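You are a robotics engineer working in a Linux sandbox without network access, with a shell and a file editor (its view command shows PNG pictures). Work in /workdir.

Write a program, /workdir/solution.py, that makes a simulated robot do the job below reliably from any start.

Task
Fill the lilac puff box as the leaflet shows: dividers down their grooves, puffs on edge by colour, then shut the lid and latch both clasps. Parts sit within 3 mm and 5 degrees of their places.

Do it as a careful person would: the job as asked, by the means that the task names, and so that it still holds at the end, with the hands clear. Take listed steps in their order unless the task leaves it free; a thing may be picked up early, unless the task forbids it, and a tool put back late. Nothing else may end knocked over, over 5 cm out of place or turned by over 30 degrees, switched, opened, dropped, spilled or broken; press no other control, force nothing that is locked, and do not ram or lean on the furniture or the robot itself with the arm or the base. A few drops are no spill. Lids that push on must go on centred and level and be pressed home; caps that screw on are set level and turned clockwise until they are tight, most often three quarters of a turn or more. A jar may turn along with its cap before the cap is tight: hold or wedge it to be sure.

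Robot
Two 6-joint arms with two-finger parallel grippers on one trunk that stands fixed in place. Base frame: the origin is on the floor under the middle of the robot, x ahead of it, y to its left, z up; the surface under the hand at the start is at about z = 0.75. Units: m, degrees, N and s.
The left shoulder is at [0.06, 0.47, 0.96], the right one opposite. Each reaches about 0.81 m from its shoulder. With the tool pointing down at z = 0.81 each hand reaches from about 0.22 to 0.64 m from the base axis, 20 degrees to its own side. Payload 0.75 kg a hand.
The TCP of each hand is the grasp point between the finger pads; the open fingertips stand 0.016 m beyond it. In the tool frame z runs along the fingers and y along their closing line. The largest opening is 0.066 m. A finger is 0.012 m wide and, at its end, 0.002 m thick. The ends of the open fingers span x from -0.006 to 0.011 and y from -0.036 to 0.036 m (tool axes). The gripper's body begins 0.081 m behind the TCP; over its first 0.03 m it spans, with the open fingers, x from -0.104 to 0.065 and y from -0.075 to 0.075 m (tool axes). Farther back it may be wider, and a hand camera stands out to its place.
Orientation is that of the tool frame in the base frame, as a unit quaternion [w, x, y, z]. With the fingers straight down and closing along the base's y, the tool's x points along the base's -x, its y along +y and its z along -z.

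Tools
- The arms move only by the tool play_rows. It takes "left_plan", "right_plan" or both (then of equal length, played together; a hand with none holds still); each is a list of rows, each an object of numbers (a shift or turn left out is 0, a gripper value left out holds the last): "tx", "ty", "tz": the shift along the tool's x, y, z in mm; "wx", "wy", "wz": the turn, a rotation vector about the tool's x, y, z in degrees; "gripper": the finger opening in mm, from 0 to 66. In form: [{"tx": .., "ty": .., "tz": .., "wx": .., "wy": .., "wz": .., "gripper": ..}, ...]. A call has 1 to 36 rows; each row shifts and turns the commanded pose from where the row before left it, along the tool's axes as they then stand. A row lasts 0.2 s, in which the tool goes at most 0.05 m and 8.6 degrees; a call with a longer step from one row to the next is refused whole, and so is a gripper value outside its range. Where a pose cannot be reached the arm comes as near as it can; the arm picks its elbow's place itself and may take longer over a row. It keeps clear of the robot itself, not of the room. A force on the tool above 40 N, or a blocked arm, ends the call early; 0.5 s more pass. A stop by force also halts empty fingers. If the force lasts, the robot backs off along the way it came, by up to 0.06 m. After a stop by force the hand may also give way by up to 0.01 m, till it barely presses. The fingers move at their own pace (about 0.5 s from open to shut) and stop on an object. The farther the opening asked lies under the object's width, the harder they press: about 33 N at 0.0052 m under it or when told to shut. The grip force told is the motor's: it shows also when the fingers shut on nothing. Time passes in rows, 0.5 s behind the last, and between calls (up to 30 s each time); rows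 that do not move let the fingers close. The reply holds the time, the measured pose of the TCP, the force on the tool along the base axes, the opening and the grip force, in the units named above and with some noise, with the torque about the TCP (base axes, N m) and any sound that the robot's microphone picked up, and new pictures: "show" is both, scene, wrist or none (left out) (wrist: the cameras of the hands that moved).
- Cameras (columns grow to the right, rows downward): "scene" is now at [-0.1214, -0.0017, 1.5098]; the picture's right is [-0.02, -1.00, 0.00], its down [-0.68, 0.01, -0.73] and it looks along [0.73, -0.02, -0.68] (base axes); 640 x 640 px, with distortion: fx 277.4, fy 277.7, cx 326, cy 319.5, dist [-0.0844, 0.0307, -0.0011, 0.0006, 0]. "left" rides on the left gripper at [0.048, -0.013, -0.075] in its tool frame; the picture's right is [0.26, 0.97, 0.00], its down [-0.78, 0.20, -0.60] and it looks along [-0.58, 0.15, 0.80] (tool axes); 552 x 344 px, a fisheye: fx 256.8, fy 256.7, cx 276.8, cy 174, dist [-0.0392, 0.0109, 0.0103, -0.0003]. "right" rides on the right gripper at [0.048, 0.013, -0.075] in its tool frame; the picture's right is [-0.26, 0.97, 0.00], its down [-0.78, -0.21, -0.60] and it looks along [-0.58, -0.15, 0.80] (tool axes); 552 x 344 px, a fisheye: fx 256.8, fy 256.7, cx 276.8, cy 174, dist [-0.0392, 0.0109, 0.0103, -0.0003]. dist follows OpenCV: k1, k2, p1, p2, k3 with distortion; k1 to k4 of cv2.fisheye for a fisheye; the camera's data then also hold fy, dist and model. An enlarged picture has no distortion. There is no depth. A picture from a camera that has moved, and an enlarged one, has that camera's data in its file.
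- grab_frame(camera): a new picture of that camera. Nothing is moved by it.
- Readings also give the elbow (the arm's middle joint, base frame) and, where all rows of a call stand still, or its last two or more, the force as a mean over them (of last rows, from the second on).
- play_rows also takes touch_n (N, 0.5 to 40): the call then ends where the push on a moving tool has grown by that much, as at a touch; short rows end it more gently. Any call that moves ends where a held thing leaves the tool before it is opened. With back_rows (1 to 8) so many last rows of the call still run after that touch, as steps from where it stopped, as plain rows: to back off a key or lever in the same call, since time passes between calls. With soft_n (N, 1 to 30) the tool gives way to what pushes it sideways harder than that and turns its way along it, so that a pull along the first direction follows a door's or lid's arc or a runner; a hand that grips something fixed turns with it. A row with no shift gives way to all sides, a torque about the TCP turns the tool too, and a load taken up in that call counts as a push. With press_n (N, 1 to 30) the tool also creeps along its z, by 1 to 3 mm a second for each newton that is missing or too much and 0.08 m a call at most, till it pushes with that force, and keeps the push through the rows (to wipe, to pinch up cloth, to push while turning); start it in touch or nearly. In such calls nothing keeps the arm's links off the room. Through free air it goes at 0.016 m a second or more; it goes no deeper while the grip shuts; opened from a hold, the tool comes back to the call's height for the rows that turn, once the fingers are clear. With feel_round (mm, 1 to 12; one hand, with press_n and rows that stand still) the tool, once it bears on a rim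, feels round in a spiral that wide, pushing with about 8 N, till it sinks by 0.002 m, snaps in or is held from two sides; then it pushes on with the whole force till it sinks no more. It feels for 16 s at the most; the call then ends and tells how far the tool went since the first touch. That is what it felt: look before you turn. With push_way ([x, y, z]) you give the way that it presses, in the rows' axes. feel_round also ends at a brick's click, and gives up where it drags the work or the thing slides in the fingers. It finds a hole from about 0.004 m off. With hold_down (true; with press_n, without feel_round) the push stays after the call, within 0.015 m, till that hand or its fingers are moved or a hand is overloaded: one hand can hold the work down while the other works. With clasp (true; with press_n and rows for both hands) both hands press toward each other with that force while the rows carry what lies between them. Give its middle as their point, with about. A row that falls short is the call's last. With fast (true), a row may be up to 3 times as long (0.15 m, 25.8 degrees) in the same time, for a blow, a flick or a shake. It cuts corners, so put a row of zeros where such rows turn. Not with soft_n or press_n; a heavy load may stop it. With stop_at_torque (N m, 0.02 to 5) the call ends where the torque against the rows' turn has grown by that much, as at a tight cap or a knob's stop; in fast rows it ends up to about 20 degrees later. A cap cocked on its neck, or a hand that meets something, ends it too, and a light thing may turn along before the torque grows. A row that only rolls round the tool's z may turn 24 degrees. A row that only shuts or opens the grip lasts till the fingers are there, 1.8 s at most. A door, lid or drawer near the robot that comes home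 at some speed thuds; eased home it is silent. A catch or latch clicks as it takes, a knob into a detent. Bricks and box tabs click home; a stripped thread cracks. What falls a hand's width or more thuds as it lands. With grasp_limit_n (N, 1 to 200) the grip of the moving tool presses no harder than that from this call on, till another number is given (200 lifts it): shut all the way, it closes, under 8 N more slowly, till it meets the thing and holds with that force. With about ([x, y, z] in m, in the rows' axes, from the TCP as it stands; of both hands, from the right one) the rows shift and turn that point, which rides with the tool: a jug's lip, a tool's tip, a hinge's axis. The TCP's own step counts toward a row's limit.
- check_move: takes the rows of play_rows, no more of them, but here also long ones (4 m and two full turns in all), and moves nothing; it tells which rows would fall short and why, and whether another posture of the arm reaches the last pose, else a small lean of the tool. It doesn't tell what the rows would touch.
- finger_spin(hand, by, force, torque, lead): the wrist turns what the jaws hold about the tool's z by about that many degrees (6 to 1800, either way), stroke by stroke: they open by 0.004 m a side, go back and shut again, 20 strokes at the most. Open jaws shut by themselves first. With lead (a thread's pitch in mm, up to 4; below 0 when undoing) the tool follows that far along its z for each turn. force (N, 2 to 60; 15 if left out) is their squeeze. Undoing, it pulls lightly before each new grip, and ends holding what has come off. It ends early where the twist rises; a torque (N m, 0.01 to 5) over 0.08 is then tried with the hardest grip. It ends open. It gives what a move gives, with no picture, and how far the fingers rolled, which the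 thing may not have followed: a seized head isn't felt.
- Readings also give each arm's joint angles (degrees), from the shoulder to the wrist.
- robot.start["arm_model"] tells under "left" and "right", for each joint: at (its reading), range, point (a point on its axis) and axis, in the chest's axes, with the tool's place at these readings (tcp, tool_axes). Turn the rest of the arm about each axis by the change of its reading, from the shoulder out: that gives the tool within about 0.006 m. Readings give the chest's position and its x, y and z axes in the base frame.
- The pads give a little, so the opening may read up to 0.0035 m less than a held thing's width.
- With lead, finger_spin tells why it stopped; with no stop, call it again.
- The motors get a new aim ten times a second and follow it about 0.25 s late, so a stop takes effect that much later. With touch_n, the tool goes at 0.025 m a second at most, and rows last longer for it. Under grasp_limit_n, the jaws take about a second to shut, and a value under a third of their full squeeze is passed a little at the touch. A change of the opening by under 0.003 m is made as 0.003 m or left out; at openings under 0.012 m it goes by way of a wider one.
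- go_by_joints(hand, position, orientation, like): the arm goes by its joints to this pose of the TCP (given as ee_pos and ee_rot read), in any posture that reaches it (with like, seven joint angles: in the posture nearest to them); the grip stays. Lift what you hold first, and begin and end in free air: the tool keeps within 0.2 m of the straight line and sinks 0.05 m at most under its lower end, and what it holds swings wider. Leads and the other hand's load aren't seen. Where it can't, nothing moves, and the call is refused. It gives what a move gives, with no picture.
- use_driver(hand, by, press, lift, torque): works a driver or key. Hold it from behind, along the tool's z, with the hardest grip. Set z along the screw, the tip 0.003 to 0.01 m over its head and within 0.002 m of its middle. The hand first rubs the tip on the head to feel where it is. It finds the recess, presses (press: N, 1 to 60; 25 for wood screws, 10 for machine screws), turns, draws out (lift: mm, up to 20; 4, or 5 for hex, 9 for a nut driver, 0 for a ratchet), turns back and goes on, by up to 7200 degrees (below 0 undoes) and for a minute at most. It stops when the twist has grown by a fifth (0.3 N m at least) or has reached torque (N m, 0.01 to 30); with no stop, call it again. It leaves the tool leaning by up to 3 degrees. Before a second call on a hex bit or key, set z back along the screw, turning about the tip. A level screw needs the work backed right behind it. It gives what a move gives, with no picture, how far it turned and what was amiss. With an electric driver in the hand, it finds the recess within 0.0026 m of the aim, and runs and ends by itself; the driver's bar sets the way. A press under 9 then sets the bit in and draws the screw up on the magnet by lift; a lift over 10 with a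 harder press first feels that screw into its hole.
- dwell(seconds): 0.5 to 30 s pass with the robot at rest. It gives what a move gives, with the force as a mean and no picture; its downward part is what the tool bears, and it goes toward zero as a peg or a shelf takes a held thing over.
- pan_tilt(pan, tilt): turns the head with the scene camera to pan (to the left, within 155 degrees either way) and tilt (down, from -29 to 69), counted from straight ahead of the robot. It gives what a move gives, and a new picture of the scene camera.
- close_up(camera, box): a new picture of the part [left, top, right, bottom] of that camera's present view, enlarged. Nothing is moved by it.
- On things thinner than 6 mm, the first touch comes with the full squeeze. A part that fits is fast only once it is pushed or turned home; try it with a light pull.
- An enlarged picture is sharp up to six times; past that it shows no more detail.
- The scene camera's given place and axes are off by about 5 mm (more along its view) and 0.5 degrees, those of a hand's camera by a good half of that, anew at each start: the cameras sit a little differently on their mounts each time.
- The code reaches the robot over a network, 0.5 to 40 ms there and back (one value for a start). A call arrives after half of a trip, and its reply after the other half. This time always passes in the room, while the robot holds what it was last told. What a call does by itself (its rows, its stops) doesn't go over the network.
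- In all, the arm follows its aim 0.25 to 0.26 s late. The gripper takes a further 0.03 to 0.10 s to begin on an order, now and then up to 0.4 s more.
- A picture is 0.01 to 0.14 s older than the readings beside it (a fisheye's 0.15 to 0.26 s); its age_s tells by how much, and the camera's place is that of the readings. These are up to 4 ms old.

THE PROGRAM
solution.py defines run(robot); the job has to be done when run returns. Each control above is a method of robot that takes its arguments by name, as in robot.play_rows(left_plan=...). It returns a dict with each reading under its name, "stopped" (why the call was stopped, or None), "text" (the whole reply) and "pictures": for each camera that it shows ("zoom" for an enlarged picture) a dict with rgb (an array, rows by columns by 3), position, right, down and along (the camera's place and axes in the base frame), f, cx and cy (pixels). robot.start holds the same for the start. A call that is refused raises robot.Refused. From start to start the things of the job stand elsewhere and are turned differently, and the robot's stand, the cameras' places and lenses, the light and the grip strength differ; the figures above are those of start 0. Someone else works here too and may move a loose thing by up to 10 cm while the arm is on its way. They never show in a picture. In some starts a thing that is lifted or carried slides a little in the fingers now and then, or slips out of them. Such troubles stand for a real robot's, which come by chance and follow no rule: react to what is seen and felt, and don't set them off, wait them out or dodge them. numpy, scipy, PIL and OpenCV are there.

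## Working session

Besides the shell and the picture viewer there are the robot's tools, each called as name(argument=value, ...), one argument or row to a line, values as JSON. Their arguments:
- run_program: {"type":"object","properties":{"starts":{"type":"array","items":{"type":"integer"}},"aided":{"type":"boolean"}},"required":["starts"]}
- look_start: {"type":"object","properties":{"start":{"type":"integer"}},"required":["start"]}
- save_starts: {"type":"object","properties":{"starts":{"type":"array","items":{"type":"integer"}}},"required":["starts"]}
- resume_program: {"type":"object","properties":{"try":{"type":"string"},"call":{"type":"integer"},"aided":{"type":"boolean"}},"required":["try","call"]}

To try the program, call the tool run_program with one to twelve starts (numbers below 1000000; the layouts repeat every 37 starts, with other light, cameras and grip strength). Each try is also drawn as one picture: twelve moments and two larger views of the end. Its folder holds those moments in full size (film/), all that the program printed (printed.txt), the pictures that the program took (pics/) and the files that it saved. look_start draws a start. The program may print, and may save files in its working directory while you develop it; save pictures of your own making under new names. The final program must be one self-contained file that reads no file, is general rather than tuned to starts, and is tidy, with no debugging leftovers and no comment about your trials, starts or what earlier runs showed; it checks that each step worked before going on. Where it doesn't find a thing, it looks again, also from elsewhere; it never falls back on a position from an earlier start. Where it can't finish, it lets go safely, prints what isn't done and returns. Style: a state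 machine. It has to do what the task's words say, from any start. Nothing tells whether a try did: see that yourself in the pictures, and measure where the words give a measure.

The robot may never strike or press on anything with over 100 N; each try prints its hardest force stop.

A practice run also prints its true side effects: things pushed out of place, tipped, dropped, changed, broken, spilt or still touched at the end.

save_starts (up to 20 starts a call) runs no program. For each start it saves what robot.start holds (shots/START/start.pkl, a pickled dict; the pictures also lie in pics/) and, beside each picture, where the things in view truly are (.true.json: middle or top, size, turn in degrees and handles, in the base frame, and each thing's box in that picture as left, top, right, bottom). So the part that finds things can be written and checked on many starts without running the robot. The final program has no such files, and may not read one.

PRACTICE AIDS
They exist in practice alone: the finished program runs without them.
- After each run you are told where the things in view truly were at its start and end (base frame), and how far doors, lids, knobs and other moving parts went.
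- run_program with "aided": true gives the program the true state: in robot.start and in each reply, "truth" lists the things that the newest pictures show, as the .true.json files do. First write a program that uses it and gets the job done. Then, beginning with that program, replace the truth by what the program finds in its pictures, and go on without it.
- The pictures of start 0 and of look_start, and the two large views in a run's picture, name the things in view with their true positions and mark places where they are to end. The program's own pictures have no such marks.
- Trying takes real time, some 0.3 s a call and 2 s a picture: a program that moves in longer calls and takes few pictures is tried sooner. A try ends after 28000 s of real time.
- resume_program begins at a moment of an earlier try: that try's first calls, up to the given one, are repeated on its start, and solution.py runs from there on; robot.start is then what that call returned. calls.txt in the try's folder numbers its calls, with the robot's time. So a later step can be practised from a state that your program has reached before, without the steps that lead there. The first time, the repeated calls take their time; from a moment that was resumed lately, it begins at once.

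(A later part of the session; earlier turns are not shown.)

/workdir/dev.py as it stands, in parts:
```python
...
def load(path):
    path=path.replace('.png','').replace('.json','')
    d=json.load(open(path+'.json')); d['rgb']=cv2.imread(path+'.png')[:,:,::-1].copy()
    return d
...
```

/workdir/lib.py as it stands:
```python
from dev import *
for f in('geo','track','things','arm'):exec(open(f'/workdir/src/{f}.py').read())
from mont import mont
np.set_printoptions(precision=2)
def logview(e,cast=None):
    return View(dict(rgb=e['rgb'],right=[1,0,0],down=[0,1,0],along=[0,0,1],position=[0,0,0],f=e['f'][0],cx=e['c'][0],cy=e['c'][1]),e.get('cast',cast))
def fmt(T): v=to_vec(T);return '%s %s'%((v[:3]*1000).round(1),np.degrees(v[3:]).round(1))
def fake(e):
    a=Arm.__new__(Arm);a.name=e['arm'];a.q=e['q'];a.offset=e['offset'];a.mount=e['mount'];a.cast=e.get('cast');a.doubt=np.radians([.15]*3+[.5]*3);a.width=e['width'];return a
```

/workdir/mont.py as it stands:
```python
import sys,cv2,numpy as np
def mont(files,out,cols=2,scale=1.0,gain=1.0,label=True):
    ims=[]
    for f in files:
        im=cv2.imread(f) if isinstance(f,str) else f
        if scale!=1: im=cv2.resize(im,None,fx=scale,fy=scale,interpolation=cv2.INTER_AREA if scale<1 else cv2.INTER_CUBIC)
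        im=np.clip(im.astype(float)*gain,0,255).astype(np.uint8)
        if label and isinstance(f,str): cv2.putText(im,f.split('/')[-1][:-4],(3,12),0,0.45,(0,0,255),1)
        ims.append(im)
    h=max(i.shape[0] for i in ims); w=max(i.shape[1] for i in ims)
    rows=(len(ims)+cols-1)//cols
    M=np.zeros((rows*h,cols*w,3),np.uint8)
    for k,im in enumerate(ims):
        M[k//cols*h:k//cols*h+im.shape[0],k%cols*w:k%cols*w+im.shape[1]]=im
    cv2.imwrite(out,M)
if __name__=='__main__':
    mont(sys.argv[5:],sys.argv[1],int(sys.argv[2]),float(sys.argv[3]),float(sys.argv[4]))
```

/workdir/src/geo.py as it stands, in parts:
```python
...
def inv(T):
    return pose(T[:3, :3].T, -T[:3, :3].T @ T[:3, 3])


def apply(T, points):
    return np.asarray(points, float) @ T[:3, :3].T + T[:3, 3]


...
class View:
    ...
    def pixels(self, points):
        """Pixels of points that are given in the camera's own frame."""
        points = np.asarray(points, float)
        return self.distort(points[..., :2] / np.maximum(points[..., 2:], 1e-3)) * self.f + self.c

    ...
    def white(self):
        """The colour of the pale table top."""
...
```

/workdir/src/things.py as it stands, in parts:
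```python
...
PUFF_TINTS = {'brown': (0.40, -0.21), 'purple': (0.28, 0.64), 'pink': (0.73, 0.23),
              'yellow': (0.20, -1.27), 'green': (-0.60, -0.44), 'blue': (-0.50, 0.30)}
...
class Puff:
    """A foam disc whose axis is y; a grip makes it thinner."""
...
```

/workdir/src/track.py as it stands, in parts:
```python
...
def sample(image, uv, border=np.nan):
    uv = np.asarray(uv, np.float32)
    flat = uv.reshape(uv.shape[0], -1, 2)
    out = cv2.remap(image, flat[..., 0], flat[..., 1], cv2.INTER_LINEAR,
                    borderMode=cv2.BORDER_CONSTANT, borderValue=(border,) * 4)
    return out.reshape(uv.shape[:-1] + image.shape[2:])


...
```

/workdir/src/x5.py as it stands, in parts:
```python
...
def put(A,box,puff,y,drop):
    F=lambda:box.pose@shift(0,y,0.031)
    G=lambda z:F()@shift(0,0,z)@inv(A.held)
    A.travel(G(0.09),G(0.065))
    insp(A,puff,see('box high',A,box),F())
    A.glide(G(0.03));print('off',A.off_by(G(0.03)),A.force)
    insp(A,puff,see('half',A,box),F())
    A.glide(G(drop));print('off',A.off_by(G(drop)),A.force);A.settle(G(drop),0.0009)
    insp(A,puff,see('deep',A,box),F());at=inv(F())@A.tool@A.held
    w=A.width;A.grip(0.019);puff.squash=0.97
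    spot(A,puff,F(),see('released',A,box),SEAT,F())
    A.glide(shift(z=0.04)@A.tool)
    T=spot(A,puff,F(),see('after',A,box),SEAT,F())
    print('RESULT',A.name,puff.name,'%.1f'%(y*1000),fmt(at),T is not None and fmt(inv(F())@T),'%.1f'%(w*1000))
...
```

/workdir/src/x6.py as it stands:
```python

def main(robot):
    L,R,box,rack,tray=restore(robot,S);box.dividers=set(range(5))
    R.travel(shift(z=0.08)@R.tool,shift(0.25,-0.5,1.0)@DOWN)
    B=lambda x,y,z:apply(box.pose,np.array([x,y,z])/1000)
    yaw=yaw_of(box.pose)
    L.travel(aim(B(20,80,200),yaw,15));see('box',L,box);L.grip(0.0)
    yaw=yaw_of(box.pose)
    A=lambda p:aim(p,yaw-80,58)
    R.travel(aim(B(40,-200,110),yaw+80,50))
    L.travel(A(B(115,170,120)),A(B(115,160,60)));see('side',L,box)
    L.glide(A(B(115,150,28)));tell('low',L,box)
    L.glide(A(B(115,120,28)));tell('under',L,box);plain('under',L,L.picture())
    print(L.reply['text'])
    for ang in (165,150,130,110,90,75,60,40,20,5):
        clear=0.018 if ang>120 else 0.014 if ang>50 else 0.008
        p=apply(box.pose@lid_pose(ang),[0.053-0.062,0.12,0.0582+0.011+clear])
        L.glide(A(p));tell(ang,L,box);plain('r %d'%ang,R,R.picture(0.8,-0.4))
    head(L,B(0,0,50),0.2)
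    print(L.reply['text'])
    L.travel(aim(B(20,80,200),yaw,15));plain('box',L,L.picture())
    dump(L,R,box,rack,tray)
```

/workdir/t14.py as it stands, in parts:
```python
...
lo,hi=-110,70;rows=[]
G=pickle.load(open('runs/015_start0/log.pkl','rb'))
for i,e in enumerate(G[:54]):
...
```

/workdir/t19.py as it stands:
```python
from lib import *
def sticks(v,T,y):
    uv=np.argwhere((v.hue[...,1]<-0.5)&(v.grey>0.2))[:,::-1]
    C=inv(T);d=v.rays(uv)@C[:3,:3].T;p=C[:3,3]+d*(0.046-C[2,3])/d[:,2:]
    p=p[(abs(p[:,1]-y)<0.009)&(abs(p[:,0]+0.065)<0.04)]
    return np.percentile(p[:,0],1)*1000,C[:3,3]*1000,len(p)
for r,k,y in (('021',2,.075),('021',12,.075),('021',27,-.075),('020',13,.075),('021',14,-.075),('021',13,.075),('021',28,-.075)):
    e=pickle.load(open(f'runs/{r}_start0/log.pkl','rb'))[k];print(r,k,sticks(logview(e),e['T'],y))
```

```bash
cd /workdir && cat runs/023_start0/out.txt | cut -c1-150 | grep -v '^[0-9]* [0-9a-z]*$' | grep -v '^[0-9]* r '; python mont.py v/a.png 5 0.55 1.0 runs/023_start0/d00[7-9].png runs/023_start0/d01*.png runs/023_start0/d02*.png
```

```text
0 box ok s 0.61 n 87 b 0.87 moved [0. 0. 0.] [0. 0. 0.] tip [ 28.1  76.2 197. ] [  0.9 -15.3  -2.7]
[386.2  36.9 750. ] [ 0.   0.  -3.5]
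1 side ok s 0.55 n 41 b 1.00 moved [ 0. -0.  0.] [-0. -0. -0.] tip [121.8 171.8  76.8] [-47.7 -33.3 -10.4]
out tip [118.9 160.4  45.8] [-48.6 -32.5 -11.6] F [-5.95  1.92  4.3 ]  {}
in tip [119.8  98.2  44.2] [-48.3 -32.5 -11.4] F [-6.02  3.16  3.87]  {}
160 tip [124.8  97.9  78.9] [-48.  -32.3 -10.7] F [-0.27 -0.23 -6.41]  {}
135 tip [112.6 100.  113. ] [-45.2 -36.5 -19.8] F [ 8.05 -2.34 -5.73]  {}
110 tip [ 81.4 101.9 134.7] [-40.3 -42.9 -33.5] F [ 8.17 -1.65 -4.75]  {}
85 tip [ 42.6 101.6 136.4] [-36.8 -46.6 -43. ] F [ 7.26 -2.46 -3.64]  {}
66 tip [ 21.2 101.  128.4] [-35.6 -48.4 -47.3] F [ 7.05 -2.78 -3.59]  {}
50 tip [  8.5 102.9 117.2] [-33.2 -50.4 -51.8] F [ 1.08 -0.01  3.78]  {}
30 tip [  5.4 123.  106.5] [-36.4 -51.  -50.3] F [ 0.25 -6.15 10.88]  {}
12 tip [ 25.9 142.4  97.1] [-37.2 -53.7 -42.4] F [ 5.98 -0.38 28.69]  {}
off tip [ 16.9 158.4  91.7] [-38.6 -52.6 -42.1] F [ 1.01  2.08 37.36]  {}
13 check NO s 0.09 n 13 b 1.87 moved [12.2  9.  -0.5] [ 0.1 -0.1  1.2] tip [-39.7  76.6 122.2] [-10.6 -14.8 -59.6]
sticks -54.35935053149855 2069
14 high NO s 0.07 n 11 b 1.58 moved [10.3  0.4  1.4] [-0.1 -0.3 -2.7] tip [-38.3  75.3 125.5] [  8.9 -23.9 -90.5]
15 over NO s 0.04 n 7 b 1.42 moved [ 2.3 -0.1  2.6] [-0.2 -0.4  0. ] tip [-40.   75.2  87.3] [  8.5 -24.1 -90.3]
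74 tip [-36.8  73.4  65.1] [  8.4 -24.5 -90.2] F [-1.09  0.56  6.65]  {}
press tip [-28.6  66.4  63.5] [  8.7 -27.9 -89.7] F [-6.8   5.78 22.15]  {}
60 tip [-26.1  66.6  64.4] [  9.  -28.2 -89.8] F [-7.94  7.57 27.04]  {}
0.0607 2.4
56 tip [-24.4  66.5  65. ] [  9.  -28.4 -89.7] F [-6.41  7.16 24.8 ]  {}
0.0568 3.0
52 tip [-22.6  66.6  65.9] [  9.  -28.9 -89.6] F [-3.89  5.32 25.47]  {}
0.0529 3.4
48 tip [-20.7  66.8  66.5] [  9.  -28.8 -89.6] F [-3.65  6.02 23.9 ]  {}
0.0495 5.5
16 shut NO s 0.05 n 5 b 4.95 moved [1.4 0.6 1.2] [-0.2 -0.1  0.4] tip [-20.7  66.8  66.5] [  9.  -28.8 -89.6]
open tip [-24.   65.4  63.2] [  8.8 -28.4 -89.9] F [-3.21  3.76 23.36]  {}
17 high NO s 0.03 n 6 b 3.84 moved [-5.5 -1.4 -1.2] [-0.3  0.6  1.1] tip [-37.1  72.8 137.6] [  8.7 -26.  -89.9]
sticks -48.44314057258432 1660
18 high NO s 0.13 n 26 b 3.87 moved [17.6 14.2  1.5] [ 0.3 -0.2  1.8] tip [-40.2 -74.  128.1] [ -8.6 -24.2  90.4]
19 over NO s 0.10 n 19 b 3.88 moved [3.6 2.  3.2] [ 0.2 -0.8  1. ] tip [-39.5 -76.4  89.1] [ -8.9 -24.3  90.5]
74 tip [-36.8 -74.4  63.5] [ -8.4 -24.6  90.3] F [-1.62 -2.91  2.72]  {}
press tip [-30.4 -66.1  32.6] [ -8.2 -27.3  89.7] F [-3.37 -4.89 11.19]  {}
60 tip [-27.7 -65.7  33.3] [ -8.3 -27.5  89.6] F [ -7.81 -13.48  23.6 ]  {}
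0.0605 1.9
56 tip [-25.8 -65.6  34.3] [ -8.3 -27.5  89.5] F [ -7.53 -13.45  23.52]  {}
0.0566 2.7
52 tip [-24.  -65.   34.9] [ -8.4 -27.9  89.4] F [-5.23 -8.66 23.61]  {}
0.0529 1.9
48 tip [-22.5 -65.1  35.5] [ -8.2 -28.1  89.2] F [-3.7  -9.39 23.79]  {}
0.049 3.1
20 shut NO s 0.05 n 5 b 6.69 moved [-0.7 -0.5 -0.5] [-0.   0.1 -0.4] tip [-22.5 -65.1  35.5] [ -8.2 -28.1  89.2]
open tip [-22.2 -65.1  36.3] [ -8.2 -28.   88.8] F [0.33 1.18 0.11]  {}
21 high NO s 0.08 n 17 b 3.82 moved [14.1  0.4  3.1] [ 0.2 -0.7 -0.7] tip [-41.2 -76.5 128.7] [ -8.9 -24.1  90.7]
sticks 0 0
22 head 
```

View /workdir/v/a.png

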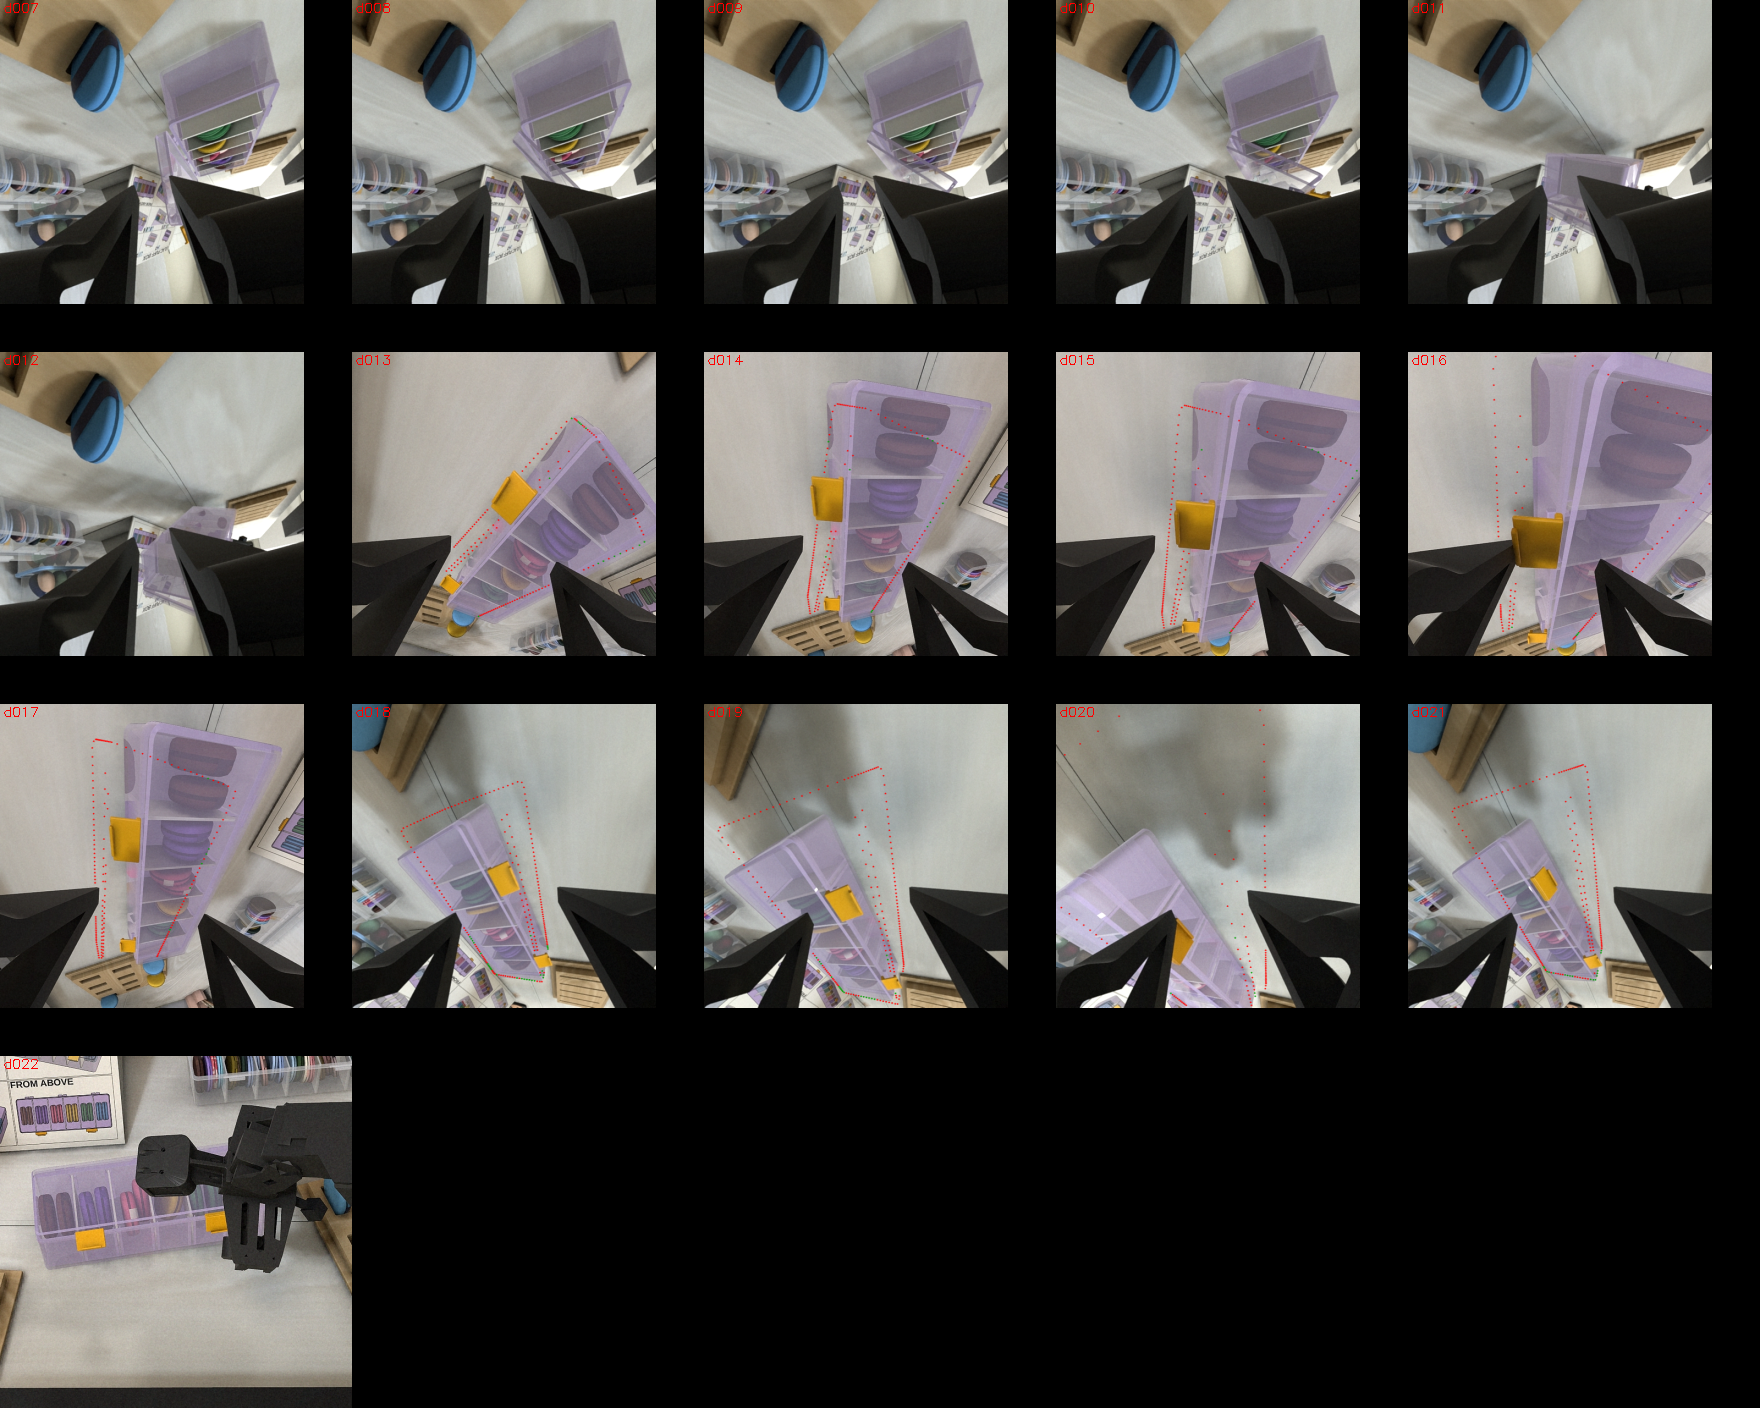

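```bash
cd /workdir
cat t14.py; cat > t21.py <<'EOF'
from lib import *
LOG=pickle.load(open('runs/015_start0/log.pkl','rb'))
rows=[];cols=list(PUFF_TINTS);n=0
for i,e in enumerate(LOG):
    if e['tag']!='box high': continue
    v=logview(e);p=Puff(cols[n//2]);n+=1;p.squash=e['width']/0.016
    T=inv(e['mount'])@e['held']
    a=np.radians(np.arange(-140,50,0.25));y=np.arange(-0.9,0.9,0.025)
    r=0.0222+0.0045*np.sqrt(1-y*y)
    P=np.dstack([r[:,None]*np.sin(a),0.008*p.squash*y[:,None]+0*a,r[:,None]*np.cos(a)])
    uv=v.pixels(apply(T,P));o=sample(v.rgb[:,:,::-1].astype(np.float32),uv,0.0)*(230/v.white.max())
    o=np.clip(o,0,255).astype(np.uint8)
    for d in range(-120,50,20): cv2.line(o,((d+140)*4,0),((d+140)*4,5),(0,0,255));cv2.putText(o,str(d),((d+140)*4,14),0,.35,(0,0,255))
    eye=inv(T)[:3,3];cv2.putText(o,'%s %s eye %.0f'%(e['arm'],p.colour,np.degrees(np.arctan2(eye[0],eye[2]))),(560,66),0,.4,(0,255,255))
    rows.append(o)
mont(rows,'v/a.png',2,1)
EOF
python t21.py
```

```text
from lib import *
SEAT=np.r_[0.004,0.002,0.0004,np.radians([2,0.01,2]),0.05]
def strip(tag,e,name,T,sq,sg,lo,hi,k=6):
    p=Puff(name.split()[0]);p.squash=sq;v=logview(e)
    T=pose(e['pose'][:3,:3],T[:3,3])
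    seen=inv(e['tool']@e['mount'])@T;f=Fit(v,p.edges,lambda x:seen@p.form(x),sg,14)
    a=np.radians(np.arange(lo,hi,1/k));y=np.linspace(-0.005,0.005,22)
    P=np.stack([0.0267*np.sin(a)+0*y[:,None],0*a+y[:,None],0.0267*np.cos(a)+0*y[:,None]],-1)
    uv=v.pixels(apply(f.T,P)).astype(np.float32);im=cv2.remap(v.rgb[:,:,::-1].copy(),uv[...,0],uv[...,1],cv2.INTER_CUBIC)
    im=np.clip(im*(150/im.mean((0,1)).max()),0,255).astype(np.uint8);im=np.pad(im,((1,1),(170,0),(0,0)))
    for t in range(lo,hi,5): im[:3 if t%10 else 7,170+(t-lo)*k]=255
    cv2.putText(im,tag+' %.1f'%(1000*(inv(e['pose'])@T@from_vec(f.x))[0,3]),(2,16),0,.42,(255,255,255));return im
lo,hi=-110,70;rows=[]
G=pickle.load(open('runs/015_start0/log.pkl','rb'))
for i,e in enumerate(G[:54]):
    if e['tag']=='deep' and i!=42:
        name,_,T=G[i+2]['spots'][0]
        rows.append(strip('%d deep'%i,e,name,e['tool']@e['held'],e['width']/0.016,Puff.play,lo,hi))
        rel=inv(G[i+2]['pose'])@T
        for j in [i+2]+[j for j in range(i+3,len(G)) if G[j]['tag'] in('half','after') and G[j]['arm']=='left'][:2]:
            rows.append(strip('  %d %s'%(j,G[j]['tag']),G[j],name,G[j]['pose']@rel,1,SEAT,lo,hi))
G=pickle.load(open('runs/016_start0/log.pkl','rb'))
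for i in (10,13,46,48,51,54):
    e=G[i];rows.append(strip('%d %s'%(i,e['tag']),e,'yellow',e['spots'][0][2],1,SEAT,lo,hi))
hd=np.zeros((16,rows[0].shape[1],3),np.uint8)
for t in range(lo,hi,10): cv2.putText(hd,str(t),(162+(t-lo)*6,12),0,.4,(255,255,255))
cv2.imwrite('v/a.png',np.vstack([hd]+rows))
```

View /workdir/v/a.png

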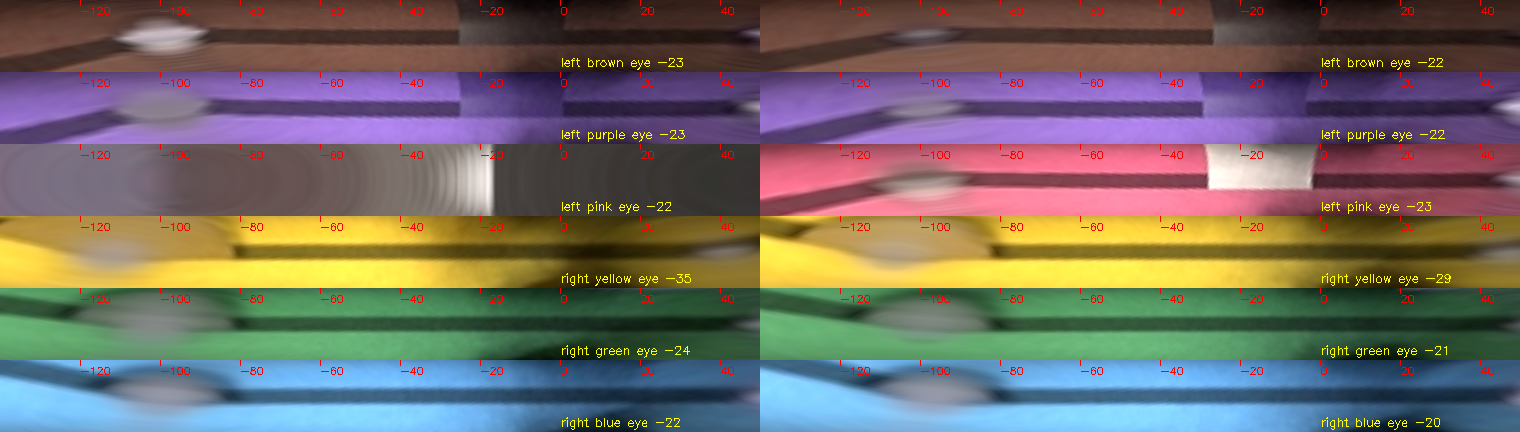

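```bash
cd /workdir && ls && wc -l src/*.py && cat build.sh
```

```text
__pycache__
build.sh
dev.py
fitbox.py
fitfinger.py
fitfinger2.py
fitfinger3.py
fitpuff.py
fitwood.py
lib.py
mont.py
pics
reach.py
runs
shots
solution.py
src
start0
t1.py
t10.py
t11.py
t12.py
t13.py
t14.py
t15.py
t16.py
t17.py
t18.py
t19.py
t2.py
t20.py
t21.py
t3.py
t4.py
t5.py
t6.py
t7.py
t8.py
t9.py
v
  202 src/arm.py
   63 src/dbg.py
   49 src/dev_arm.py
  223 src/geo.py
   15 src/kin_test.py
    2 src/s15.py
    2 src/s18.py
  299 src/things.py
  176 src/track.py
   42 src/x1.py
   26 src/x2.py
   58 src/x3.py
   66 src/x4.py
   77 src/x5.py
   22 src/x6.py
   41 src/x7.py
   52 src/x8.py
   15 src/y0.py
 1430 total
#!/bin/bash
cd /workdir; cat src/geo.py src/track.py src/things.py src/arm.py $(for f in "$@"; do echo src/$f.py; done) > solution.py; python -m py_compile solution.py
```

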